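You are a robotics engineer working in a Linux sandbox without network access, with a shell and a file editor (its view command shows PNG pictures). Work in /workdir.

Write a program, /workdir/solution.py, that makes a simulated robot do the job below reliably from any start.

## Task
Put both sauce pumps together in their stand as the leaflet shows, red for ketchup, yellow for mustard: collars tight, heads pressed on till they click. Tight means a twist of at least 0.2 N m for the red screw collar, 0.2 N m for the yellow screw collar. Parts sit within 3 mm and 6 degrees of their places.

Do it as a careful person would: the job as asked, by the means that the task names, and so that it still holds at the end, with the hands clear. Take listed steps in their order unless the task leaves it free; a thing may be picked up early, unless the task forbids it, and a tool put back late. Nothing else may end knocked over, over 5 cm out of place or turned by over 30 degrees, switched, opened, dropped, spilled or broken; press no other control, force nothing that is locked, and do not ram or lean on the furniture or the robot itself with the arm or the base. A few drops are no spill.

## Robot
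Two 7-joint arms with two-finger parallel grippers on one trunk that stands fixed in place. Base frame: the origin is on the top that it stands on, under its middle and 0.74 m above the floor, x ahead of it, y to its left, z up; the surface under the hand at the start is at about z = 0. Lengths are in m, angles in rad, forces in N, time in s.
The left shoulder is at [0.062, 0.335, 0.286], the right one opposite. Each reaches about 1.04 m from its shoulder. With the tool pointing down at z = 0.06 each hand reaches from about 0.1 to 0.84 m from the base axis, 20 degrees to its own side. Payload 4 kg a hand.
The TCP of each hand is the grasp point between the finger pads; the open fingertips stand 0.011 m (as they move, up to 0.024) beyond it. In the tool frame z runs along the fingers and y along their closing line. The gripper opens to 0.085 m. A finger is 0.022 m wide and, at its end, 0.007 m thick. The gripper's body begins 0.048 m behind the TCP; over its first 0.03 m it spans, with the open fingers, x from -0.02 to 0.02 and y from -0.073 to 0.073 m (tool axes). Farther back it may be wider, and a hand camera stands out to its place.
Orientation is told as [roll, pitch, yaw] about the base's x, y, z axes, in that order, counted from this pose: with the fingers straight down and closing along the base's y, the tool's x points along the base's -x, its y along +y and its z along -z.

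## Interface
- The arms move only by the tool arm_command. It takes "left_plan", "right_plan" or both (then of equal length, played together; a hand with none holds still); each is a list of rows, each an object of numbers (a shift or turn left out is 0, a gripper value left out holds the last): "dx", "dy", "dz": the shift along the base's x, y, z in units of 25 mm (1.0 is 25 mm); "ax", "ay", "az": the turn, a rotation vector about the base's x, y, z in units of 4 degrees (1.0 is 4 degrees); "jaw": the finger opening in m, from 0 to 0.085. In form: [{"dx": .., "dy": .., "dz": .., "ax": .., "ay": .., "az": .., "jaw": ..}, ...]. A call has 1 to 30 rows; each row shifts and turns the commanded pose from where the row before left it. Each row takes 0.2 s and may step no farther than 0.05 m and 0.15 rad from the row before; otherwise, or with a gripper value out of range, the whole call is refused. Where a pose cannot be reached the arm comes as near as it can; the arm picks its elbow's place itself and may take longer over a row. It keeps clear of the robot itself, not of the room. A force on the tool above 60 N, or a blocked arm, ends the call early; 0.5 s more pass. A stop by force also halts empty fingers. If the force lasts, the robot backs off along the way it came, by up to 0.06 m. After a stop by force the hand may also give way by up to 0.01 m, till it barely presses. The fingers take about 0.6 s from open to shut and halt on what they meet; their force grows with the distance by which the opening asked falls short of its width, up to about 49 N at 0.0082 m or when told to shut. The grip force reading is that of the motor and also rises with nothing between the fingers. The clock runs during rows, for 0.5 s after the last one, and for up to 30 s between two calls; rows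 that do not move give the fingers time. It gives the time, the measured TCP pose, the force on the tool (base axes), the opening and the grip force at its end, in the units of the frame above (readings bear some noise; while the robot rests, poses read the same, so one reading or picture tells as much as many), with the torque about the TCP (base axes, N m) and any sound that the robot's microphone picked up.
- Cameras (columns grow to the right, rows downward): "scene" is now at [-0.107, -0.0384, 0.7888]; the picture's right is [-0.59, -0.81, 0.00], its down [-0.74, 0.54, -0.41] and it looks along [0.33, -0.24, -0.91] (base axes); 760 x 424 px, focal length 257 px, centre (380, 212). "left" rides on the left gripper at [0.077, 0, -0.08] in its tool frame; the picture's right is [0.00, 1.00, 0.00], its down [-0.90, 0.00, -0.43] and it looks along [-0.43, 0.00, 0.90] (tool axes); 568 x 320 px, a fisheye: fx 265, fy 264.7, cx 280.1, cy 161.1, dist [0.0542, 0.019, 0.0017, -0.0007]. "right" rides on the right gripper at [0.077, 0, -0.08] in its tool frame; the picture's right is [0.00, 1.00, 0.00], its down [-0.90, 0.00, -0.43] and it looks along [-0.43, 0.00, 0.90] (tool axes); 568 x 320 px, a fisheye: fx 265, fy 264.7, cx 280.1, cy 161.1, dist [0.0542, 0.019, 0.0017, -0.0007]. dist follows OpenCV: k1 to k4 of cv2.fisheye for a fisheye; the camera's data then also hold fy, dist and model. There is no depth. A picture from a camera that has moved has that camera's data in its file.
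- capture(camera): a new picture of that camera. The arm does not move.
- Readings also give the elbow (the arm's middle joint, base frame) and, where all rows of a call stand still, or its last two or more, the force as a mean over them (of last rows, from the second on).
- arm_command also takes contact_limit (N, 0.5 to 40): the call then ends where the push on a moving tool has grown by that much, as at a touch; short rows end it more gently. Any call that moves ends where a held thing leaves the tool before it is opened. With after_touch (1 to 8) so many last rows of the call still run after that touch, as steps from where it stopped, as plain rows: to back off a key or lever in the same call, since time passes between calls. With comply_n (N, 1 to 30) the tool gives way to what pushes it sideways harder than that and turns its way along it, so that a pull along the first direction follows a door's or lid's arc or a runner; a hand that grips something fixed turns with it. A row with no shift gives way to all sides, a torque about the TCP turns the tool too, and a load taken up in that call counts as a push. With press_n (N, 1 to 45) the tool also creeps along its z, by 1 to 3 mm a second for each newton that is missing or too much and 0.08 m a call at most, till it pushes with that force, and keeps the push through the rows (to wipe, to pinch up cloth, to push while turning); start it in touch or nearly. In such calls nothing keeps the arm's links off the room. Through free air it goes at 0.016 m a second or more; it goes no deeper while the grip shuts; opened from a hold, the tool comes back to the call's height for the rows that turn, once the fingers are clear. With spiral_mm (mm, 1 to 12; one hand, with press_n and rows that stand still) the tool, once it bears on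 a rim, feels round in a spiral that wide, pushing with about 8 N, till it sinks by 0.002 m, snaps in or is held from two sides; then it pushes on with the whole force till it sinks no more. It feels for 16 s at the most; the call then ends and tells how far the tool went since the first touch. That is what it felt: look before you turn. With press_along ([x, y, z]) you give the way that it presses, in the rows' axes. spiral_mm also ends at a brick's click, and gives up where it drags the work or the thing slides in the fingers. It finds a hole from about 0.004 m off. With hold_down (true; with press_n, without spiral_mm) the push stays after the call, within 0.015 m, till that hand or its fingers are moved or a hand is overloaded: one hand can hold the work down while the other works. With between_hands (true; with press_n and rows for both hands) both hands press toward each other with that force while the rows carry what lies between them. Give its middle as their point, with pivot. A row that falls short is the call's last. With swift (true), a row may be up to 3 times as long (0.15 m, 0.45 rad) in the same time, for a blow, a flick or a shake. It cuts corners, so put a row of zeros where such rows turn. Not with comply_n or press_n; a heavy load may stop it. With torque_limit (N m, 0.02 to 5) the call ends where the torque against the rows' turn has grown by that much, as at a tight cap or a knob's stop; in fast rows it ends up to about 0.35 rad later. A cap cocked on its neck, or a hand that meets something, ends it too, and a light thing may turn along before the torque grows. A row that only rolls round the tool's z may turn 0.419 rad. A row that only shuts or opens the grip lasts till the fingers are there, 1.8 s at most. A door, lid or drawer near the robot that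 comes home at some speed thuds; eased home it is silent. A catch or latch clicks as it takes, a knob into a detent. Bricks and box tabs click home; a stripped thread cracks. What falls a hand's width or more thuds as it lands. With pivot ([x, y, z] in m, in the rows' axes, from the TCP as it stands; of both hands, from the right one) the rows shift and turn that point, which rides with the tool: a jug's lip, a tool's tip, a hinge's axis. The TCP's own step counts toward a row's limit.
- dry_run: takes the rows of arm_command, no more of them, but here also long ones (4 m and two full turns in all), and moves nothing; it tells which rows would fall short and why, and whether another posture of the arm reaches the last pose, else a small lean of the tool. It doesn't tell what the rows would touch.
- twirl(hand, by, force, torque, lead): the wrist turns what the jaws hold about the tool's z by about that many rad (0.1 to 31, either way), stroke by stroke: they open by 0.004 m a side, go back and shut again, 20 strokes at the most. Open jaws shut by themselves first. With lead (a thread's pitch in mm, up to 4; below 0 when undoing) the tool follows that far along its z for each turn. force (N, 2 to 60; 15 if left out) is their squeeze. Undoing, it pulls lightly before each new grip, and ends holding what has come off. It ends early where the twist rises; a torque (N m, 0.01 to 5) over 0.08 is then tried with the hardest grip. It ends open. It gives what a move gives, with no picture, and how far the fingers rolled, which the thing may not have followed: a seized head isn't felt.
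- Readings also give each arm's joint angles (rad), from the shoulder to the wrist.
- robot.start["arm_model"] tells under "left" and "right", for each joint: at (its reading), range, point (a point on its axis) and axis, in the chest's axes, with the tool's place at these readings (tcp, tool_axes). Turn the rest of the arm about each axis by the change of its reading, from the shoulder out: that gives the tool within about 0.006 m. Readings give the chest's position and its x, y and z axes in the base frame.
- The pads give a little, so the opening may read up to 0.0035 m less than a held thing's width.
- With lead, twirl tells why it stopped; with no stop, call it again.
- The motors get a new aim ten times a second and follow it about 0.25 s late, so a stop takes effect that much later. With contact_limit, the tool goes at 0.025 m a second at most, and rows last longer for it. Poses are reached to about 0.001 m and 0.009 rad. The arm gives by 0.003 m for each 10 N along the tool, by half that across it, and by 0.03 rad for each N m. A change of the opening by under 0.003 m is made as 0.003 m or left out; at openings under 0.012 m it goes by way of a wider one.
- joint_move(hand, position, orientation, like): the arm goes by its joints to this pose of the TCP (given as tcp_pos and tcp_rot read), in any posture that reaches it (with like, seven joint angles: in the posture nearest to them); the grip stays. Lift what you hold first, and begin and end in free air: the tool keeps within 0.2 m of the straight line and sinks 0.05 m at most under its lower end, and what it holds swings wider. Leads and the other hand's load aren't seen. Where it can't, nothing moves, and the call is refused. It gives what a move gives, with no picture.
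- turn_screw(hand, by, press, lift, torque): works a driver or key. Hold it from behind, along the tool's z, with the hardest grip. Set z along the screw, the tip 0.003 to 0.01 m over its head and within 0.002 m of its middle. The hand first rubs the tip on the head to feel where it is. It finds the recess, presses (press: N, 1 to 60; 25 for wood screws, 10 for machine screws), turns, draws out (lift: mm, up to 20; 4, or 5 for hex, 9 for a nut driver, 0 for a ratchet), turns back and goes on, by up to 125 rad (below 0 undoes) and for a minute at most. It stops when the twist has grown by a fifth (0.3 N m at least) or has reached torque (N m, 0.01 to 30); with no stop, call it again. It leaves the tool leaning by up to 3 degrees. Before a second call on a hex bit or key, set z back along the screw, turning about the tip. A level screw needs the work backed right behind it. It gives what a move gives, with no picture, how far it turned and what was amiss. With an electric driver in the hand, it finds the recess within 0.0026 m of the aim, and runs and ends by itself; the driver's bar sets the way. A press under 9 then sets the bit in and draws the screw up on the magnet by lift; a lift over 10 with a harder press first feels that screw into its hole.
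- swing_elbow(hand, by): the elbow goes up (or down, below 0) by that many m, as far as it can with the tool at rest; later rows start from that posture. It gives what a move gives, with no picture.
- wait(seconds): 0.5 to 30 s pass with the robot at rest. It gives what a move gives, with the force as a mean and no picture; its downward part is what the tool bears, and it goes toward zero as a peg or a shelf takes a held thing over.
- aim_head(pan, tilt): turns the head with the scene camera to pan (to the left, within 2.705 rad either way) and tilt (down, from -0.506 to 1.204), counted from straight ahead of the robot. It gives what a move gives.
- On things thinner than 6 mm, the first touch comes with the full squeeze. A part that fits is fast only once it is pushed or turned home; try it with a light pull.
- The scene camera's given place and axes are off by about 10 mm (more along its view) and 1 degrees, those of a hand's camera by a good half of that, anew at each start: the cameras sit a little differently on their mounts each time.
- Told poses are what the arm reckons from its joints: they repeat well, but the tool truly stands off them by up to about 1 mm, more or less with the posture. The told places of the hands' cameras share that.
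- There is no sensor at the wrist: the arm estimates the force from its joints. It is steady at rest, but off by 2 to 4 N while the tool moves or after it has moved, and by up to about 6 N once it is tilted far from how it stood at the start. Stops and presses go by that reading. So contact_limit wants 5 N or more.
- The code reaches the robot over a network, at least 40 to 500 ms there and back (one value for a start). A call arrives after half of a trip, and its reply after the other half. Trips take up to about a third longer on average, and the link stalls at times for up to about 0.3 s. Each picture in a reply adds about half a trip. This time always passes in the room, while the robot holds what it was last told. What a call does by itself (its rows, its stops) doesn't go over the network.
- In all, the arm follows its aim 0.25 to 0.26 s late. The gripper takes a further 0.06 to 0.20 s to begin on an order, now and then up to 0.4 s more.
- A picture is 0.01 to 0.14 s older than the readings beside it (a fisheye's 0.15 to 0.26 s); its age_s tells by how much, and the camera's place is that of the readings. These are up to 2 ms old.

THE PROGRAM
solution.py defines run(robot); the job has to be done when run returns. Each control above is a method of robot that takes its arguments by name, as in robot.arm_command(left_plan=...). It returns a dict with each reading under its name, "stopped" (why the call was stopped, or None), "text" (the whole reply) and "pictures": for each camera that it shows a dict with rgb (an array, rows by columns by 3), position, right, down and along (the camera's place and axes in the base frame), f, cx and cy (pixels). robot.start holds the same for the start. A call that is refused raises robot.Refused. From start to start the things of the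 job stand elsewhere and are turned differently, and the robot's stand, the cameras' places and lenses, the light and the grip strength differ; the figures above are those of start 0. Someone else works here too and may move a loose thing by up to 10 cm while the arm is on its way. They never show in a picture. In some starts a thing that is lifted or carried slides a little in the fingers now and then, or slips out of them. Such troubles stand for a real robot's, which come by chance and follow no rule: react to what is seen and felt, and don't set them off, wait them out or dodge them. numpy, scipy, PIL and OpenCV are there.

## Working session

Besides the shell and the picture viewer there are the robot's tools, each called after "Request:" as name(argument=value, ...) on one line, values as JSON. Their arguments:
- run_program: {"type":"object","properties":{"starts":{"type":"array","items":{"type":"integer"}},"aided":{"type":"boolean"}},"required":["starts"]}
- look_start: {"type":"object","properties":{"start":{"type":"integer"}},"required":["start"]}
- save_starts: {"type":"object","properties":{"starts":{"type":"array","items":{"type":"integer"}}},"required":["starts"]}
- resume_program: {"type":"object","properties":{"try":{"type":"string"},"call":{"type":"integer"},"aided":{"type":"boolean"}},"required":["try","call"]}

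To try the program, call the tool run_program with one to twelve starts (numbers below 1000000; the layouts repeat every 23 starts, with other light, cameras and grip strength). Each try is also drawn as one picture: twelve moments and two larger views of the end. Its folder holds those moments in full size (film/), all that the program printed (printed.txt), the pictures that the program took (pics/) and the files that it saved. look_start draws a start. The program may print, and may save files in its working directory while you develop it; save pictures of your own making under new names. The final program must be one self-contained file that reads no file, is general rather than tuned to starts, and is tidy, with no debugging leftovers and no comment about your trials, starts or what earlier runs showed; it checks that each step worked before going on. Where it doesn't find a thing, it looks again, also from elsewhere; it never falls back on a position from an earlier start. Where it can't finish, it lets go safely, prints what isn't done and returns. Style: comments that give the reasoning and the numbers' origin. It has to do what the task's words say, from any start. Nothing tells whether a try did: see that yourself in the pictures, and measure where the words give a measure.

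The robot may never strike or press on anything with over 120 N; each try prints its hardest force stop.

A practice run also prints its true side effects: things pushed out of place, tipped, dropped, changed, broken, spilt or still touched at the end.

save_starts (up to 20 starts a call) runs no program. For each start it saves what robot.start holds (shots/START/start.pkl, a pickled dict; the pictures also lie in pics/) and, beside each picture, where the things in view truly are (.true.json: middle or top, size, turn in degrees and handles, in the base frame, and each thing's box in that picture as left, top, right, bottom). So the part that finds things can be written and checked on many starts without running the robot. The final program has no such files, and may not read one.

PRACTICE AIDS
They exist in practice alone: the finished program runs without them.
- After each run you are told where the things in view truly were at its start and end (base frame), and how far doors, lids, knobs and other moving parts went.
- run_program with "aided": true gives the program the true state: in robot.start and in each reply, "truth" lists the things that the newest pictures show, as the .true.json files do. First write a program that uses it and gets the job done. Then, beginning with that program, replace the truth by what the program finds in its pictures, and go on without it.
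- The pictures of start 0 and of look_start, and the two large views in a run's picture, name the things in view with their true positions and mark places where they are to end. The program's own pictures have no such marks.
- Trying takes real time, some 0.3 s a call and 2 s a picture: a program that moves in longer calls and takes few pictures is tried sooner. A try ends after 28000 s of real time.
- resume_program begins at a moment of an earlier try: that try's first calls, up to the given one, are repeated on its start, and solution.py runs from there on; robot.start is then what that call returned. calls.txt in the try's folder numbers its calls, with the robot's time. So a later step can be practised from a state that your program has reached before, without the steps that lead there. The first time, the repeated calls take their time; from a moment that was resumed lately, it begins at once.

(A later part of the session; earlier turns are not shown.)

```bash
cd /workdir; cat src/60_hand.py src/65_plan.py
```

```text
# ---------------------------------------------------------------- moving

TRAVEL_ROOM = 0.02  # kept round the arm and its load on free moves
BLIND_HEIGHT = 0.28  # the leaflet's easel, the tallest thing on the counter, is 0.265 m high


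class Trouble(Exception):
    """Something didn't go as planned; the caller looks again and tries anew."""


class Cell:
    """The robot and what it knows of its surroundings."""

    def __init__(self, robot):
        self.robot, self.readings, self.heard = robot, robot.start, ""
        self.things = []
        self.floor = BLIND_HEIGHT  # nothing goes lower till the counter has been surveyed
        self.hands = [Hand(self, name) for name in HANDS]
        self.setbacks, self.rng = 0, np.random.default_rng(0)

    def waver(self, n):
        """Random costs that grow with the setbacks in a step, so that what has failed is tried another way."""
        return self.rng.uniform(0, min(3 * self.setbacks, 12), n)

    def call(self, name, **arguments):
        try:
            reply = getattr(self.robot, name)(**arguments)
        except self.robot.Refused as refusal:
            raise Trouble(f"{name} was refused: {refusal}") from None
        if "left_tcp_pos" in reply:
            self.readings = reply
        self.heard += str(reply.get("heard", ""))
        return reply

    def photograph(self, camera):
        self.call("wait", seconds=0.6)  # the arm settles, and a fisheye's picture is up to 0.26 s old
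        bulk = []
        for hand in self.hands:
            bulk += [carried(gripper(hand.gap), hand.pose.p[None], hand.pose.R[None])[0],
                     hand.arm.link_balls(hand.joints)[0, :None if hand.camera is not camera else -4],
                     [[*hand.arm.shoulder[:2], z, 0.048] for z in np.arange(0.04, 0.3, 0.03)]]
        return View(self.call("capture", camera=camera.name)["pictures"][camera.name], camera, np.vstack(bulk))


class Hand:
    """One arm with its gripper and camera."""

    def __init__(self, cell, name):
        self.cell, self.name, self.arm = cell, name, Arm(cell.readings, name)
        self.camera = Camera(name)
        self.aim = self.pose  # rows count from the commanded pose, which is not told
        self.load, self.hold, self.width = None, None, 0.0  # the thing in the fingers, its pose in the tool frame
        self.parked = False
        self.base = Thing(Kind("base", [cylinder(96, 0, 340)]), Pose(self.arm.shoulder * [1, 1, 0]))

    # ---- readings

    def read(self, key):
        return np.array(self.cell.readings[f"{self.name}_{key}"])

    @property
    def pose(self):
        return Pose(self.read("tcp_pos"), Rotation.from_euler("xyz", self.read("tcp_rot")).as_matrix() @ TOOL_DOWN)

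    @property
    def joints(self):
        return self.read("joint angles")

    @property
    def gap(self):
        return float(self.read("finger_gap").clip(0, OPEN))

    @property
    def other(self):
        return self.cell.hands[self.cell.hands[0] is self]

    def remoteness(self, point):
        """How ill this hand suits for looking at a point, in metres; an arm that is out already is nearer."""
        return np.linalg.norm(self.arm.shoulder - point) + 0.15 * self.parked

    def look(self):
        return self.cell.photograph(self.camera)

    # ---- room

    def bulk(self, q):
        """The arm in this posture as an obstacle for the other one."""
        p, _, joints, _ = self.arm.forward(q)
        knots = np.vstack([joints[0, [1, 3, 5]], p]) / MM
        return Thing(Kind("arm", [rod(width, a - 30 * unit(b - a), b + 30 * unit(b - a))
                                  for width, a, b in zip((140, 130, 220), knots, knots[1:])]))

    def obstacles(self):
        return [MAST, self.other.base, self.other.bulk(self.other.joints), *self.cell.things]

    def tool_balls(self):
        """The gripper and its load as spheres in the tool frame."""
        return np.vstack([gripper(self.gap), *([self.load.at(self.hold).balls] if self.load else [])])

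    @property
    def sag(self):
        """How far the gripper or its load reaches below the TCP."""
        return -(self.tool_balls() @ np.r_[self.pose.R[2], -1]).min()

    def room(self, q, balls, obstacles, floor=None):
        """For each posture the room round the links and round these spheres, which ride with the tool."""
        p, R, joints, _ = self.arm.forward(q)
        links, tool = self.arm.link_balls(q)[:, 3:], carried(balls, p, R)
        floor = self.cell.floor if floor is None else floor
        room = clearance(np.hstack([links[:, 9:], tool]), [self.base, *obstacles], floor)
        room = np.minimum(room, clearance(links[:, :9], obstacles))
        shoulder, upper_arm = joints[:, 1:2], joints[:, 3:4] - joints[:, 1:2]
        offset = tool[..., :3] - shoulder
        share = ((offset * upper_arm).sum(-1) / (upper_arm ** 2).sum(-1)).clip(0, 1)
        to_upper_arm = np.linalg.norm(offset - share[..., None] * upper_arm, axis=-1) - tool[..., 3] - 0.07
        return np.minimum(room, to_upper_arm.min(1))

    # ---- free moves, by the joints

    def route(self, goal):
        """Postures that lead to the goal along clear straight lines in joint space: direct, or by way of higher ones."""
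        start, balls, obstacles = self.joints, self.tool_balls(), self.obstacles()
        ends = np.array([start, goal])
        ends_p, ends_room = self.arm.forward(ends)[0], self.room(ends, balls, obstacles)

        def clear(a, b):
            path = np.linspace(a, b, int(np.abs(b - a).max() / 0.03) + 2)
            # An end that is tight itself asks for less, but the room has to grow away from it.
            away = np.linalg.norm(self.arm.forward(path)[0][:, None] - ends_p, axis=2)
            needed = np.minimum((ends_room - 0.003 + 0.1 * away).min(1), TRAVEL_ROOM)
            return (self.room(path, balls, obstacles) >= needed).all()

        def shifted(q, by):
            pose = self.arm.pose(q)
            return self.arm.solve(pose.p[None] + by, pose.R[None], q[None], 6)[0][0]

        def detours():
            yield []
            for up in (0.05, 0.1, 0.18, 0.28):
                a, b = shifted(start, up * EZ), shifted(goal, up * EZ)
                yield from ([a], [b], [shifted((start + goal) / 2, up * EZ)], [a, b])
            # Two trees of clear ways grow from the ends till they meet.
            rng, trees = np.random.default_rng(0), ([[start]], [[goal]])
            for k in range(1500):
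                mine, theirs = trees[k % 2], trees[1 - k % 2]
                aim = (start + rng.random() * (goal - start) + rng.normal(0, 0.6, 7)).clip(self.arm.low, self.arm.high)
                way = min(mine, key=lambda way: np.linalg.norm(way[-1] - aim))
                q = way[-1] + (aim - way[-1]) * min(1, rng.uniform(0.1, 0.7) / np.abs(aim - way[-1]).max())
                if clear(way[-1], q):
                    mine.append(way + [q])
                    rest = min(theirs, key=lambda way: np.linalg.norm(way[-1] - q))
                    if clear(q, rest[-1]):
                        yield (way + [q] + rest[::-1])[::-1 if k % 2 else 1][1:-1]

        for vias in detours():
            knots = [start, *vias, goal]
            if all(clear(a, b) for a, b in zip(knots, knots[1:])):
                for k in range(len(knots) - 2, 0, -1):
                    if clear(knots[k - 1], knots[k + 1]):
                        del knots[k]
                return [q for a, b in zip(knots, knots[1:]) for q in self._legs(a, b)]
        raise Trouble(f"no clear way for the {self.name} arm")

    def _legs(self, a, b):
        """Split a line till joint_move has no reason to leave it: it wants 0.2 m of bow and 0.05 m of sag at most."""
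        p = self.arm.forward(np.linspace(a, b, 11))[0]
        bow = np.linalg.norm(p - np.linspace(p[0], p[-1], 11), axis=1).max()
        if bow < 0.14 and p[:, 2].min() > p[[0, -1], 2].min() - 0.03:
            return [b]
        return self._legs(a, (a + b) / 2) + self._legs((a + b) / 2, b)

    def travel(self, goal, pose=None):
        """Go to a posture; `pose` is the exact pose that it stands for."""
        legs, splits = self.route(goal), 0
        self.parked = False
        while legs:
            aim = pose if pose is not None and len(legs) == 1 else self.arm.pose(legs[0])
            try:
                reply = self.cell.call("joint_move", hand=self.name, position=aim.p.tolist(), like=legs[0].tolist(),
                                       orientation=roll_pitch_yaw(aim.R @ TOOL_DOWN))
            except Trouble:  # the robot finds no way of its own for so long a leg
                if splits == 3:
                    self.cell.setbacks += 1
                    raise
                legs, splits = [(self.joints + legs[0]) / 2, *legs], splits + 1
                continue
            self.aim = self.pose if reply["stopped"] else aim
            self.check_load()
            if reply["stopped"]:
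                raise Trouble(f"the {self.name} arm was stopped: {reply['stopped']}")
            del legs[0]

    def best_of(self, poses, extra_costs):
        """Of these poses the one that is cheapest to reach with room round it, as (posture, pose)."""
        extra_costs = extra_costs + self.cell.waver(len(poses))
        spanned = [i for i, pose in enumerate(poses) if self.arm.spans(pose)]
        options = [(cost + extra_costs[i], i, q)
                   for i, found in zip(spanned, self.arm.postures([poses[i] for i in spanned], self.joints, 6))
                   for cost, q in found]
        balls, obstacles = self.tool_balls(), self.obstacles()
        for _, i, q in sorted(options, key=lambda option: option[0]):
            if self.room(q[None], balls, obstacles)[0] >= TRAVEL_ROOM:
                return q, poses[i]
        raise Trouble(f"the {self.name} arm reaches none of the poses")

    def parking(self):
        """A posture high up and turned out to the arm's own side, out of the other arm's way."""
        if self.parked:
            return self.joints
        heading = np.sign(self.arm.shoulder[1]) * 55 * DEG
        spot = self.arm.shoulder + turn(heading * EZ) @ [0.42, 0, 0.16]
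        poses = [Pose(spot, turn(heading * EZ) @ turn(-lean * EY) @ turn(yaw * EZ) @ TOOL_DOWN)
                 for lean in (0, 30 * DEG) for yaw in np.arange(8) * 45 * DEG]
        return min((option for found in self.arm.postures(poses, self.joints, 6) for option in found),
                   key=lambda option: option[0])[1]

    def park(self):
        if not self.parked:
            self.travel(self.parking())
            self.parked = True

    # ---- straight moves and the fingers

    def rows(self, rows, **guard):
        reply = self.cell.call("arm_command", **{f"{self.name}_plan": rows}, **guard)
        self.check_load()
        return reply

    def dropped(self):
        return self.gap < max(self.width - 0.004, self.width / 2)

    def check_load(self):
        if self.load and self.dropped():
            raise Trouble(f"the {self.load} slipped out of the fingers")

    def glide(self, pose, speed=0.1, jaw=None, **guard):
        """A straight move. Returns whether it got to its end; a stop that no guard asked for is trouble."""
        start = self.aim
        far, angle = start.apart(pose)
        n = min(int(max(far / (0.2 * speed), angle / 0.1)) + 1, 30)  # a row lasts 0.2 s
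        step = np.r_[(pose.p - start.p) / 0.025, turn_vector(pose.R @ start.R.T) / (4 * DEG)] / n
        rows = [dict(zip(("dx", "dy", "dz", "ax", "ay", "az"), step.tolist()))] * n
        self.aim = pose
        stopped = self.rows(rows + ([] if jaw is None else [{"jaw": float(jaw)}]), **guard)["stopped"]
        if stopped:  # a touch leaves the command on the line, as far along as the tool got; other stops, at the tool
            share = (self.pose.p - start.p) @ (pose.p - start.p) / max(far, MM) ** 2
            self.aim = start.towards(pose, share) if "row's line" in stopped else self.pose
            if not guard:
                raise Trouble(f"the {self.name} arm was stopped: {stopped}")
        return not stopped

    def push(self, force, **feeling):
        """Creep straight down till the tool pushes with this force."""
        self.rows([{}] * 3, press_n=force, press_along=[0, 0, -1], **feeling)
        self.aim = self.pose

    def line_up(self, point, play=0.0):
        """Sideways, till the tool is within `play` of the upright line through a point."""
        way = (point - self.pose.p) * [1, 1, 0]
        if np.linalg.norm(way) > play + 0.0006:
            self.glide(self.aim.shifted(way - play * unit(way)), 0.01)

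    def settle(self, pose):
        """Go to a pose and make up for what the arm falls short by: its aims lie on a 1 mm grid, and its joints stick.

        Later moves count from where the tool then is, so they keep the correction.
        """
        self.glide(pose, 0.03)
        far, angle = pose.apart(self.pose)
        if far > 0.003 or angle > 1.5 * DEG:  # a stop has left the command elsewhere than reckoned
            self.aim = self.pose
            self.glide(pose, 0.03)
        for _ in range(2):
            error = pose.p - self.pose.p
            if np.hypot(*error[:2]) > 0.0006:
                self.glide(self.aim.shifted(0.8 * error * [1, 1, 0]))
        self.aim = Pose(self.pose.p, self.aim.R)

    def jaw(self, gap):
        if gap == 0 or abs(gap - self.gap) > 0.002:
            self.rows([{"jaw": float(min(gap, OPEN))}])


def camera_pose(target, direction, distance, roll=0.0):
    """The tool pose whose camera looks at the target along `direction`. At roll 0 it rides on the far side."""
    level = unit(direction * [1, 1, 0])
    down = turn(roll * direction) @ unit(np.cross(direction, np.cross(-level - EZ, direction)))
    return Pose(target - distance * direction, np.transpose([np.cross(down, direction), down, direction])) \
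        @ CAMERA.inverse()


def slant(heading, off_vertical):
    """A direction that points down, leaning toward a heading."""
    return turn(heading * EZ) @ [np.sin(off_vertical), 0, -np.cos(off_vertical)]


# ---------------------------------------------------------------- grips, places, and the choice among them

FINGER_ROOM = 0.0014  # the least room round a finger; the ball's tee leaves little more
TAKING = ((0.020, 0), (0.009, 4))  # how much wider than a part the fingers come down, and what that costs
LETTING_GO = 0.009
BLOCKER_COST = 100  # costs are about seconds, and clearing a thing away takes a minute and has its risks


class Grip:
    """The tool's pose in a part's frame, and the width between the pads. A `proven` one holds the part already."""

    def __init__(self, tool, width, cost=0.0, proven=False):
        self.tool, self.width, self.cost, self.proven = tool, width, cost, proven


def side_grips(kind, width, band, heights, headings=(0,), spots=(0,), cost=0):
    """The ways to close the pads on the band of a part between two heights; in mm and degrees.

    The tool leans about its closing line; `heights` are those of the pads' lowest corner, `spots` lie along y.
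    """
    line, part = np.outer(np.arange(band[0] + 0.5, band[1]), EZ), Thing(kind)
    links = gripper(width * MM)[gripper(width * MM)[:, 2] < fingertip(width * MM) - 0.055]  # they mustn't touch first
    for lean, (k, height), beyond in itertools.product(range(-90, 91, 15), enumerate(heights), (7, 4, 0, -3)):
        tips = Pose((-np.sign(lean) * beyond, 0, height + 11 * abs(np.sin(lean * DEG))), turn(lean * DEG * EY) @ TOOL_DOWN)
        across, _, behind = tips.local(line).T
        touch = ((np.abs(across) < 9) & (behind < -2) & (behind > -35)).sum()  # a pad is 22 by 37 mm
        if touch < min(len(line), 3) or beyond and not lean:
            continue
        price = cost + 1.5 * k + 0.12 * abs(lean) + 0.0018 * lean ** 2 + 0.05 * abs(beyond)
        price += 6 * max(1 - touch / min(len(line), 12), 0)
        tcp = Pose(tips.p * MM - fingertip(width * MM) * tips.axis, tips.R)
        for heading, spot in itertools.product(headings, spots):
            tool = Pose.flat(0, spot * MM, 0, heading * DEG) @ tcp
            opened, shut = (carried(balls, tool.p[None], tool.R[None]) for balls in (gripper((width + 6) * MM), links))
            if clearance(opened, [part], -1)[0] > FINGER_ROOM and clearance(shut, [part], -1)[0] > 0.004:
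                yield Grip(tool, width * MM, price + 0.1 * abs(spot))


@functools.cache
def grips(kind):
    """All grips on a kind of part, the best first. The widths are what the fingers read."""
    ways = {JAR: [(58, (60, 100), (70, 82), (90,), (0, -25, 25)),
                  (2.5, (80, 100), (85,), (0,), (-53.8, 53.8), 12)],  # by an end wall, where the sides are out of reach
            LID: [(35.6, (10, 25), (12,), range(0, 180, 15))],
            BARREL: [(33.5, (110, 113), (104, 98))],
            BALL: [(12, (3, 9), (1, 2))],
            SPRING: [(17.6, (0, 40), (28, 22))],
            PLUNGER: [(10.5, (11, 66), (45, 35, 28))],
            COLLAR: [(44.5, (0, 18), (5, 9)), (18.5, (18, 24), (19.3,), (0,), (0,), 12)],  # or by its boss, in a bay
            HEAD: [(35.5, (25, 30), (12, 18), range(0, 360, 15))]}
    return sorted((grip for way in ways[kind] for grip in side_grips(kind, *way)), key=lambda grip: grip.cost)


def equivalents(pose, kind):
    """The poses in which a thing of this kind looks the same. A round one that lies has its y level in the first."""
    n, first = (kind.symmetry, 0) if kind.symmetry else (18, np.arctan2(pose.R[2, 1], pose.R[2, 0]))
    poses = [pose @ Pose(R=turn((first + 2 * np.pi * k / n) * EZ)) for k in range(n)]
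    if kind is SPRING and pose.tilt > 45 * DEG:  # its ends are alike
        poses += [pose @ Pose(kind.height * EZ, TOOL_DOWN) for pose in poses]
    return poses


class Place:
    """Where a part goes: upright, `depth` below a point of its host, the mouth. In mm and degrees.

    A part's `skirt` passes the mouth before anything can touch. The part may be let go up to `drop` above its place,
    by a tool that leans by up to `lean`. A push fit is pressed home with `push`, in N. With `rest`, it lies down.
    """

    def __init__(self, host, mouth, depth, skirt=0, drop=0, lean=90, push=0, yaw=None, rest=Pose()):
        self.host, self.mouth, self.depth, self.skirt = host, np.multiply(mouth, MM), depth * MM, skirt * MM
        self.drop, self.lean, self.push, self.yaw, self.rest = drop * MM, lean * DEG, push, yaw, rest

    @property
    def pose(self):
        upright = Pose.flat(*self.host.pose.p, self.host.pose.yaw)
        return Pose.flat(*upright(self.mouth) - (self.depth + self.skirt) * EZ,
                         upright.yaw if self.yaw is None else self.yaw) @ self.rest

    @property
    def aside(self):
        """How far the mouth of a leaning host lies beside the place."""
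        return (self.host.pose(self.mouth) - (self.pose @ self.rest.inverse()).p) * [1, 1, 0]

    def pose_near(self, pose, kind):
        """Of the equivalent poses in this place, the one that is least turned from a given one."""
        twist = (self.pose.inverse() @ pose).yaw
        if kind.symmetry:
            twist = round(twist * kind.symmetry / (2 * np.pi)) * 2 * np.pi / kind.symmetry
        return self.pose @ Pose(R=turn(twist * EZ))


class Visit:
    """A way straight down to a tool pose and up again, to take a part or to leave it."""

    def __init__(self, part, grip, tool, opening, cost, place=None, drop=0.0):
        self.part, self.grip, self.tool, self.opening = part, grip, tool, opening
        self.cost, self.place, self.drop = cost, place, drop
        self.hand = self.top = self.posture = None
        self.blockers, self.seconds = [], 0.0
        # A finger gets into the mouth of a lying jar only along itself, from this far off.
        self.entry = -0.04 * tool.axis * (part.kind is JAR and grip.width < 0.01 and part.pose.tilt > 1)


class Planner:
    """Chooses hand and grip for one part. `loose` things may be cleared out of the way; all others stay."""

    def __init__(self, cell, part, loose, imagined=()):
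        self.cell, self.part = cell, part
        self.loose = [thing for thing in loose if thing is not part]
        self.fixed = [thing for thing in [*cell.things, *imagined] if thing is not part and thing not in loose]
        self.robot = {hand: [MAST, hand.other.base, hand.other.bulk(hand.other.parking())] for hand in cell.hands}

    def _crowding(self, tools, part, grip, opening):
        """For each tool pose, what it costs to have the fingers there, open and shut; infinite if they can't be."""
        p, R = np.array([tool.p for tool in tools]), np.array([tool.R for tool in tools])
        opened, shut = (carried(gripper(gap), p, R) for gap in (opening, grip.width))
        both = np.hstack([opened, shut])
        fixed = np.minimum(clearance(both, self.fixed, 0, 0.01), clearance(opened, [] if grip.proven else [part], 0, 0.01))
        loose = clearance(both, self.loose, -1, 0.012)
        beside = clearance(both, [thing for thing in self.fixed if thing.kind in (STAND, LEAFLET)], -1, 0.008)
        cost = 600 * (0.012 - loose.clip(0)) + 600 * (0.008 - beside) + BLOCKER_COST * (loose < 0.003)
        return np.where(fixed > FINGER_ROOM, cost + self.cell.waver(len(tools)), np.inf)

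    def _usable(self, pose, grip, lean):
        tools = [turned @ grip.tool for turned in equivalents(pose, self.part.kind)]
        return [tool for tool in tools if -tool.axis[2] > np.cos(lean + 5 * DEG)
                and any(hand.arm.spans(tool) for hand in self.cell.hands)]

    def takings(self, grip):
        """The ways to take the part with a grip, as far as the gripper alone decides."""
        tools, visits = self._usable(self.part.pose, grip, 75 * DEG), []
        for margin, price in TAKING if tools else ():
            opening = min(grip.width + margin, OPEN)
            visits += [Visit(self.part, grip, tool, opening, cost + price + 20 * (1 + tool.axis[2]))
                       for tool, cost in zip(tools, self._crowding(tools, self.part, grip, opening)) if cost < np.inf]
        return visits

    def leavings(self, grip, places):
        """Likewise to leave it, from the least height at which the fingers have room."""
        visits, opening = [], grip.width + LETTING_GO
        for place in places:
            tools, part = self._usable(place.pose, grip, place.lean), self.part.at(place.pose)
            for drop in np.arange(0, place.drop + MM / 2, MM) if tools else ():
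                raised = [tool.shifted(drop * EZ) for tool in tools]
                if place.drop and self._crowding(raised[:1], part, grip, opening)[0] == np.inf:
                    continue
                visits += [Visit(part, grip, tool, opening, cost, place, drop)
                           for tool, cost in zip(raised, self._crowding(raised, part, grip, opening)) if cost < np.inf]
                break
        return visits

    def _complete(self, hand, visit, posture):
        """The visit with the arm's way up from this posture, and what stands in that way; None if there is none."""
        grip, tool = visit.grip, visit.tool
        load = self.part.at(grip.tool.inverse()).balls
        fingers = np.vstack([gripper(visit.opening), gripper(grip.width)])
        rises = np.arange(0, 0.3, 0.01)
        p, R = tool.p + visit.entry + np.outer(rises, EZ), np.tile(tool.R, (len(rises), 1, 1))
        everything = carried(np.vstack([gripper(OPEN), fingers, load]), p, R)
        free = clearance(everything, self.fixed + self.loose, self.cell.floor, 0.03) > TRAVEL_ROOM + 0.002
        free &= clearance(carried(fingers, p, R), [visit.part], 0, 0.03) > TRAVEL_ROOM
        free &= rises > (visit.place.depth - visit.drop + 0.025 if visit.place else 0)
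        n = free.argmax() + 1
        path = hand.arm.follow(posture, [Pose(p[n - 1], tool.R)]) if free.any() else None
        to_robot = -1 if path is None else hand.room(path, fingers, self.robot[hand], -1).min()
        if to_robot < 0.008:
            return None
        column = carried(fingers, p[:n], R[:n])
        beside_part = clearance(column[:, :len(fingers) // 2], [] if grip.proven else [visit.part]).min()
        if min(clearance(column, self.fixed).min(), beside_part) < FINGER_ROOM:
            return None
        links = hand.arm.link_balls(path)[:, 3:]
        if clearance(links, self.fixed).min() < 0.01:
            return None
        swept = np.hstack([column, carried(load, p[:n], R[:n])])[0 if visit.place else 1:]
        done = copy.copy(visit)
        done.hand, done.top, done.posture = hand, Pose(p[n - 1], tool.R), path[-1]
        done.blockers = [thing for thing in self.loose if min(clearance(links, [thing], -1).min() - 0.007,
                                                              clearance(column, [thing], -1).min(),
                                                              clearance(swept, [thing], -1).min() + 0.002) < 0.003]
        done.cost = visit.cost % BLOCKER_COST + BLOCKER_COST * len(done.blockers) + 300 * max(0.04 - to_robot, 0)
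        return done

    def best_visit(self, hand, visits, near, limit=np.inf):
        """The visit that is best for a hand that comes from the posture `near`."""
        visits = sorted((visit for visit in visits if visit.cost < limit and hand.arm.spans(visit.tool)),
                        key=lambda visit: visit.cost)[:36]
        found = hand.arm.postures([visit.tool for visit in visits], near, 8)
        options = [(visit.cost + seconds, seconds, visit, q) for visit, some in zip(visits, found) for seconds, q in some]
        best = None
        for total, seconds, visit, q in sorted(options, key=lambda option: option[0])[:25]:
            if best and total >= best.cost + best.seconds:
                break
            done = self._complete(hand, visit, q)
            if done and (not best or done.cost + seconds < best.cost + best.seconds):
                best, done.seconds = done, seconds
        return best

    def can_take(self):
        return any(self.best_visit(hand, takings, hand.joints)
                   for grip in grips(self.part.kind) for takings in [self.takings(grip)] for hand in self.cell.hands)

    def transfer(self, places):
        """The best pair of visits that takes the part to one of the places; None if there is none."""
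        options = [(grip.cost + min(visit.cost for visit in takings), grip, takings)
                   for grip in grips(self.part.kind)
                   if any(-grip.tool.axis[2] > np.cos(place.lean + DEG) for place in places)
                   for takings in [self.takings(grip)] if takings]
        best, best_total, limit = None, np.inf, np.inf
        for cost, grip, takings in sorted(options, key=lambda option: option[0]):
            if cost > limit:
                break
            leavings = self.leavings(grip, places)
            if cost + min((visit.cost for visit in leavings), default=np.inf) >= limit:
                continue
            for hand in self.cell.hands:
                take = self.best_visit(hand, takings, hand.joints, limit - grip.cost)
                leave = take and self.best_visit(hand, leavings, take.posture, limit - grip.cost - take.cost)
                if leave:
                    cost = grip.cost + take.cost + leave.cost
                    total = cost + 0.5 * (take.seconds + leave.seconds + 8 * (not hand.other.parked))
                    if total < best_total:
                        best, best_total, limit = (take, leave), total, min(limit, cost + 2)
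        return best
```

```bash
cd /workdir; cat src/00_head.py src/30_things.py src/35_parts.py src/40_arm.py
```

```text
"""Assemble two sauce pumps in their stand."""
import contextlib
import copy
import functools
import itertools

import cv2
import numpy as np
from scipy import ndimage
from scipy.spatial import Delaunay, cKDTree
from scipy.spatial.transform import Rotation

MM = 1e-3
DEG = np.pi / 180
EX, EY, EZ = np.eye(3)
TOOL_DOWN = np.diag([-1.0, 1.0, -1.0])  # the tool's axes at roll = pitch = yaw = 0
HANDS = ("left", "right")


# ---------------------------------------------------------------- small maths

def unit(v):
    v = np.asarray(v, float)
    return v / (np.linalg.norm(v, axis=-1, keepdims=True) + 1e-12)


def turn(vector):
    return Rotation.from_rotvec(vector).as_matrix()


def turn_vector(matrix):
    return Rotation.from_matrix(matrix).as_rotvec()


def turn_onto(a, b):
    """The smallest rotation that takes direction a to direction b."""
    axis = np.cross(a, b)
    if np.linalg.norm(axis) < 1e-9:
        axis = np.cross(a, [0.6, 0.8, 0.0] if abs(a[2]) > 0.5 else EZ)
    return turn(unit(axis) * np.arccos(np.clip(unit(a) @ unit(b), -1, 1)))


def roll_pitch_yaw(R):
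    """Angles about the base's x, y and z; the roll makes up for whatever yaw is taken at a right-angled pitch."""
    yaw = np.arctan2(R[1, 0], R[0, 0])
    R = turn(-yaw * EZ) @ R
    return [float(np.arctan2(-R[1, 2], R[1, 1])), float(np.arctan2(-R[2, 0], R[0, 0])), float(yaw)]


def orthonormal(matrix):
    u, _, vt = np.linalg.svd(matrix)
    return u @ vt


class Pose:
    """A rigid placement: origin p and axes (the columns of R)."""

    def __init__(self, p=(0, 0, 0), R=None):
        self.p = np.array(p, float)
        self.R = np.eye(3) if R is None else np.array(R, float)

    @staticmethod
    def flat(x, y, z=0.0, yaw=0.0):
        return Pose((x, y, z), turn(EZ * yaw))

    def __call__(self, points):
        return np.asarray(points, float) @ self.R.T + self.p

    def __matmul__(self, other):
        return Pose(self(other.p), self.R @ other.R)

    def local(self, points):
        return (np.asarray(points, float) - self.p) @ self.R

    def inverse(self):
        return Pose(-self.p @ self.R, self.R.T)

    def shifted(self, by):
        return Pose(self.p + by, self.R)

    def turned(self, vector, about=None):
        about = self.p if about is None else about
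        R = turn(vector)
        return Pose(about + R @ (self.p - about), R @ self.R)

    def towards(self, other, share):
        R = turn(share * turn_vector(other.R @ self.R.T)) @ self.R
        return Pose(self.p + share * (other.p - self.p), R)

    def apart(self, other):
        """Distance and angle to another pose."""
        return np.linalg.norm(other.p - self.p), np.linalg.norm(turn_vector(other.R @ self.R.T))

    @property
    def axis(self):
        return self.R[:, 2]

    @property
    def tilt(self):
        return np.arccos(np.clip(self.R[2, 2], -1, 1))

    @property
    def yaw(self):
        return np.arctan2(self.R[1, 0] - self.R[0, 1], self.R[0, 0] + self.R[1, 1])



# ---------------------------------------------------------------- the things of the job

class Kind:
    """A shape. `symmetry` is how often it repeats in a turn about its z (0: it is round).

    `lying` lists the turns (rotation vectors in degrees) to its other stable poses; `marks` are coloured patches.
    """

    def __init__(self, name, solids, symmetry=1, lying=(), marks=()):
        self.name, self.solids, self.symmetry, self.marks = name, solids, symmetry, marks
        self.skin = np.vstack([solid.skin(max(0.006, (solid.a + solid.b) / 8)) for solid in solids])
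        self.core = np.array([solid.at((solid.z0 + solid.z1) / 2 * EZ) for solid in solids])
        self.middle = (self.skin.min(0) + self.skin.max(0)) / 2
        self.radius = np.linalg.norm(self.skin - self.middle, axis=1).max() + 0.005
        self.height = self.skin[:, 2].max()
        self.rests = [Pose(-(R @ self.middle) * [1, 1, 0] - (self.skin @ R[2]).min() * EZ, R)
                      for R in turn(np.array([(0, 0, 0), *lying]) * DEG)]


class Thing:
    def __init__(self, kind, pose=None, colour=None):
        self.kind, self.pose, self.colour = kind, pose or Pose(), colour

    def __str__(self):
        return f"{self.colour} {self.kind.name}" if self.colour in SAUCES else self.kind.name

    def at(self, pose):
        return Thing(self.kind, pose, self.colour)

    @property
    def middle(self):
        return self.pose(self.kind.middle)

    @property
    def marks(self):
        return [mark.at(self.pose @ mark.pose) for mark in self.kind.marks]

    @property
    def skin(self):
        return self.pose(self.kind.skin)

    @property
    def balls(self):
        return np.insert(self.skin, 3, 0.0, axis=1)

    def distance(self, points):
        q = self.pose.local(points)
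        return np.min([solid.distance(q) for solid in self.kind.solids], 0)

    def crossed(self, points, eye):
        q, eye = self.pose.local(points), self.pose.local(eye)
        return sum(solid.crossed(q, eye) for solid in self.kind.solids)


def clearance(balls, things, floor=0.0, enough=0.06):
    """For each set of spheres (..., sphere, 4) the room to the counter and to the things, up to `enough`."""
    centres, radii = balls[..., :3], balls[..., 3]
    room = np.minimum(centres[..., 2] - radii - floor, enough)
    low, high = centres.reshape(-1, 3).min(0), centres.reshape(-1, 3).max(0)
    for thing in things:
        middle, reach = thing.middle, thing.kind.radius + enough
        if np.linalg.norm(middle - middle.clip(low, high)) < reach + radii.max():
            near = ((centres - middle) ** 2).sum(-1) < (reach + radii) ** 2
            room[near] = np.minimum(room[near], thing.distance(centres[near]) - radii[near])
    return room.min(-1)


def carried(balls, p, R):
    """Spheres given in a moving frame, for each of its positions p and axes R."""
    centres = balls[:, :3] @ R.transpose(0, 2, 1) + p[:, None]
    return np.dstack([centres, np.tile(balls[:, 3], (len(p), 1))])


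SAUCES = ("red", "yellow")

# The mast of the head camera stands at the origin and leans back.
MAST = Thing(Kind("mast", [cylinder(125, 0, 120), box(260, 80, 0, 900, x=-80)]))


def patch(colour, x, width, low, high, frame):
    """A coloured rectangle on the -y face of this frame; in mm."""
    return Thing(Kind("patch", [box(width, high - low, 0, 0.1, x=x, y=(low + high) / 2, rims="t")]),
                 frame @ Pose(R=turn(90 * DEG * EX)), colour)


# The shapes, in mm, as measured in close pictures. A part's frame has its foot at the origin and z up.
# The stand's x runs along the row of bays; its labels face -y, the red one on the bay at -x.
BAY_X = {"red": -52, "yellow": 52}
STAND = Kind("stand", [box(228, 138, 0, 6, rims="t"),
                       *(box(66, 118, 6, 60.3, x=x, hole=box(60.4, 112.4, 6, 60.3, rims="t")) for x in BAY_X.values()),
                       *(cylinder(10, 8.4, 8.6, x=x, y=y, rims="b") for x in (-103, 103) for y in (-58, 58))],
             marks=[patch(colour, x, 60, 13, 51, Pose((0, -0.0595, 0))) for colour, x in BAY_X.items()])
JAR = Kind("jar", [box(58, 110, 0, 100, 6, hole=box(53, 105, 2, 100, 4, rims="tb"))], 2,
           [(0, 90, 0), (90, 0, 0)])
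LID = Kind("lid", [box(52, 104, 0, 6, 4, rims="b"), box(58, 110, 6, 10, 5, hole=cylinder(28, 6, 10, rims=""), rims="tb"),
                   cylinder(34, 10, 25, hole=cylinder(28, 10, 25, rims="t"), rims="ts")], 2)
BARREL = Kind("barrel", [cylinder(10, 0, 46, rims="bs"), cylinder(18, 44, 51, rims=""),
                         cylinder(26, 51, 110, hole=cylinder(20, 66, 110, rims=""), rims="s"),
                         cylinder(34, 110, 113, hole=cylinder(20, 110, 113, rims="t"), rims="t")], 0, [(86, 0, 0)])
BALL = Kind("ball", [cylinder(12, 0, 12, rims="o")], 0)
SPRING = Kind("spring", [cylinder(18, 0, 40)], 0, [(90, 0, 0)])
PLUNGER = Kind("plunger", [cylinder(19, 1, 11), cylinder(10, 0, 66, rims="ts")], 0, [(94, 0, 0)])
COLLAR = Kind("collar", [cylinder(45, 0, 18), cylinder(19, 18, 24, hole=cylinder(11.4, 18, 24, rims="t"), rims="t")], 0)
HEAD = Kind("head", [cylinder(26, 0, 25, rims="bs"), cylinder(35, 25, 30, rims="t"),
                     rod(7, (0, -13, 19), (0, -69, 19)), rod(7, (0, -69, 19), (0, -76, 6))])
PUMP = Kind("pump", [box(58, 110, 0, 104), cylinder(45, 104, 170)])  # the room that one takes before its head is on
# The two drying boards are mirror images: a socket for the barrel, one for the plunger, a peg, and the ball's tee.
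BOARDS = [Kind("board", [box(160, 110, 0, 10, rims="t"),
                         box(28, 28, 10, 40, x=50 * side, y=25, hole=cylinder(10.4, 10, 40, rims="t")),
                         box(32, 32, 10, 22, x=-5 * side, y=25, hole=cylinder(20, 10, 22, rims="t")),
                         cylinder(11, 10, 25, x=-55 * side, y=25),
                         cylinder(10, 10, 22, x=50 * side, y=-30, rims="")]) for side in (1, -1)]
TEE, SOCKET = (50, -30, 21), (50, 25, 40)  # where the ball's foot rests, and the mouth of the barrel's socket
SHEET = box(420, 4, 0, 303)
SHEET.at = Pose((0, -0.0945, 0.002), turn(-30 * DEG * EX))
LEAFLET = Kind("leaflet", [SHEET, box(420, 193, 0, 4, rims=""), box(340, 100, 4, 140, y=40, rims="")],
               marks=[patch(colour, x, 29, 18, 71, SHEET.at @ Pose((0, -0.0025, 0)))
                      for colour, x in (("red", 101), ("yellow", 149.5))])  # the two lids in its view from above


def on_boards(spot, things):
    """The boards among the things, each with this spot of it."""
    return [(thing, np.multiply(spot, (1 if thing.kind is BOARDS[0] else -1, 1, 1)))
            for thing in things if thing.kind in BOARDS]


# ---------------------------------------------------------------- the arm's kinematics and bulk

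OPEN = 0.085
CAMERA = Pose((0.077, 0, -0.08), orthonormal(np.transpose([[0, 1, 0], [-0.9, 0, -0.43], [-0.43, 0, 0.9]])))
UPPER_ARM_AND_FOREARM = 0.735  # shoulder to wrist, from the arm model
WRIST_TO_TCP = 0.31
LIMIT_MARGIN = 0.15  # nearer a joint limit the robot swings its elbow to escape it


def fingertip(gap):
    """How far the tips stand beyond the TCP. The fingers ride on 57.5 mm links: 11 mm open, 24 mm shut."""
    return 0.0112 + np.sqrt(0.0575 ** 2 - (gap / 2 - 0.0057) ** 2) - 0.044


@functools.lru_cache(maxsize=None)
def gripper_balls(gap_mm):
    """The gripper with its cameras as spheres: rows of x, y, z, radius in the tool frame."""
    y, tip = gap_mm / 2, fingertip(gap_mm * MM) / MM
    knuckle, driver = (y + 25, tip - 52), (52 + 0.12 * gap_mm, -70 - 0.2 * gap_mm)
    links = [((-7, 0, 7), (y + 4, tip - 4), (y + 4, tip - 35), 4),  # pad
             ((-4, 4), (y + 9, tip - 11), (y + 10, tip - 35), 5),  # its backing
             ((-6, 6), (y + 10, tip - 45), knuckle, 9),
             ((-5, 5), knuckle, driver, 10),
             ((-12, 12), (y + 11, tip - 52), (15, -82), 8)]
    balls = [(x, side * along[0], along[1], radius)
             for xs, a, b, radius in links for x in xs for side in (-1, 1)
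             for along in np.linspace(a, b, int(np.hypot(*np.subtract(a, b)) / radius / 1.3) + 2)]
    balls += [(0, side * 18, -73, 26) for side in (-1, 1)]  # palm
    balls += [(0, 0, z, 41) for z in (-105, -130, -160, -190)]
    balls += [(85, 0, -97, 30), (55, 0, -115, 25)]  # the hand camera and its bracket
    balls += [(55, y, -165, 26) for y in (-28, 0, 28)]  # the wrist's own camera housing
    return np.array(balls) * MM


def gripper(gap):
    return gripper_balls(round(min(gap, OPEN) / MM))


class Arm:
    """Kinematics from the model that the robot tells at the start. All calls take batches of postures."""

    def __init__(self, start, name):
        model = start["arm_model"][name]
        chest = Pose(start["chest position"], orthonormal(np.transpose(start["chest axes"])))
        self.zero = np.array(model["at"])
        self.low, self.high = np.transpose(model["range"]) + [[LIMIT_MARGIN], [-LIMIT_MARGIN]]
        self.points, self.axes = chest(model["point"]), unit(model["axis"]) @ chest.R.T
        self.tool = chest @ Pose(model["tcp"], orthonormal(np.transpose(model["tool_axes"])))
        self.shoulder = np.append(self.points[0, :2], self.points[1, 2])
        # Random postures, looked up by where they put the wrist and the tool, seed the solver.
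        library = np.random.default_rng(0).uniform(self.low, self.high, (120000, 7))
        p, R, joints, _ = self.forward(library)
        usable = (joints[:, 3, 2] > joints[:, [1, 5], 2].mean(1)) & (R[:, 2, 2] < 0.4) & (p[:, 2] < 0.6)
        self.library = library[usable]
        self.index = cKDTree(self._key(p[usable], R[usable]))

    @staticmethod
    def _key(p, R):
        return np.hstack([p - WRIST_TO_TCP * R[:, :, 2], 0.25 * R[:, :, 2], 0.08 * R[:, :, 0]])

    def forward(self, q):
        """The TCP's position and axes, and a point on each joint with the joint's axis."""
        q = np.atleast_2d(q) - self.zero
        R, shift = np.tile(np.eye(3), (len(q), 1, 1)), np.zeros((len(q), 3))
        points, axes = np.empty((2, len(q), 7, 3))
        for i, (point, axis) in enumerate(zip(self.points, self.axes)):
            points[:, i], axes[:, i] = R @ point + shift, R @ axis
            cross, angle = np.cross(np.eye(3), axis), q[:, i, None, None]
            R = R @ (np.eye(3) + np.sin(angle) * cross + (1 - np.cos(angle)) * (cross @ cross))
            shift = points[:, i] - R @ point
        return R @ self.tool.p + shift, R @ self.tool.R, points, axes

    def pose(self, q):
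        p, R, _, _ = self.forward(q)
        return Pose(p[0], R[0])

    def link_balls(self, q):
        """Spheres along the links from the shoulder to the gripper, as (postures, spheres, 4)."""
        _, _, joints, _ = self.forward(q)
        centres = [joints[:, a] + share * (joints[:, b] - joints[:, a])
                   for a, b, n in ((1, 3, 9), (3, 5, 7), (5, 6, 4)) for share in np.arange(n) / n]
        radii = np.repeat([0.065, 0.055, 0.05], [10, 7, 3])  # the joints' housings bulge sideways
        return np.dstack([np.stack(centres, 1), np.tile(radii, (len(joints), 1))])

    def solve(self, p, R, q, rounds, near=None):
        """Damped least squares. With `near`, the spare freedom lifts the elbow and stays near that posture."""
        for k in range(rounds + 1):
            p1, R1, points, axes = self.forward(q)
            error = np.hstack([p - p1, 0.3 * turn_vector(R @ R1.transpose(0, 2, 1))])
            if k == rounds:
                return q, np.linalg.norm(error, axis=1)
            jacobian = np.dstack([np.cross(axes, p1[:, None] - points), 0.3 * axes])
            inverse = jacobian @ np.linalg.inv(jacobian.transpose(0, 2, 1) @ jacobian + 1e-4 * np.eye(6))
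            step = (inverse @ error[..., None])[..., 0]
            if near is not None and k < rounds - 5:
                wish = 0.1 * (near - q).clip(-1, 1)
                wish[:, :3] += 4 * np.cross(axes[:, :3], points[:, 3:4] - points[:, :3])[..., 2]
                wish += 2 * ((self.low + 0.25 - q).clip(0) - (q - self.high + 0.25).clip(0))
                step += wish - (inverse @ (jacobian.transpose(0, 2, 1) @ wish[..., None]))[..., 0]
            step *= np.minimum(1, 0.4 / np.abs(step).max(1).clip(1e-9))[:, None]
            q = (q + step).clip(self.low, self.high)

    def spans(self, pose):
        """A quick test that rules out poses beyond the arm's length."""
        return np.linalg.norm(pose.p - WRIST_TO_TCP * pose.axis - self.shoulder) < UPPER_ARM_AND_FOREARM - 0.003

    def postures(self, poses, near, seeds=10):
        """For each pose its postures as (cost, joint angles), the best first."""
        if not poses:
            return []
        p, R = np.array([pose.p for pose in poses]), np.array([pose.R for pose in poses])
        q = self.library[self.index.query(self._key(p, R), seeds)[1]]
        q[:, 0] = near
        q, error = self.solve(p.repeat(seeds, 0), R.repeat(seeds, 0), q.reshape(-1, 7), 24, near)
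        _, _, joints, _ = self.forward(q)
        # The cost is about the seconds of travel, with more for a low elbow and for cramped joints.
        reach = unit(joints[:, 5] - self.shoulder)
        elbow = joints[:, 3] - self.shoulder
        sideways = 1 - unit(elbow - reach * (elbow * reach).sum(1)[:, None])[:, 2]
        cramped = (0.2 - np.minimum(q - self.low, self.high - q)).clip(0).sum(1)
        cost = 2 * np.abs(q - near).max(1) + 0.5 * np.abs(q - near).sum(1) + 6 * sideways + 20 * cramped
        cost[error > 3e-4] = np.inf
        found = []
        for costs, angles in zip(cost.reshape(-1, seeds), q.reshape(-1, seeds, 7)):
            found.append([])
            for i in np.argsort(costs)[:np.isfinite(costs).sum()]:
                if all(np.abs(angles[i] - other).max() > 0.3 for _, other in found[-1]):
                    found[-1].append((costs[i], angles[i]))
        return found

    def follow(self, q, poses):
        """The postures that straight rows through these poses lead to; None where they would fall short."""
        path = [q]
        for pose in poses:
            start = self.pose(path[-1])
            n = int(np.dot(start.apart(pose), (1 / 0.02, 1 / 0.1))) + 1
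            for between in (start.towards(pose, (k + 1) / n) for k in range(n)):
                q, error = self.solve(between.p[None], between.R[None], path[-1][None], 3)
                if error[0] > 1e-3 or np.abs(q[0] - path[-1]).max() > 0.35:
                    return None
                path.append(q[0])
```

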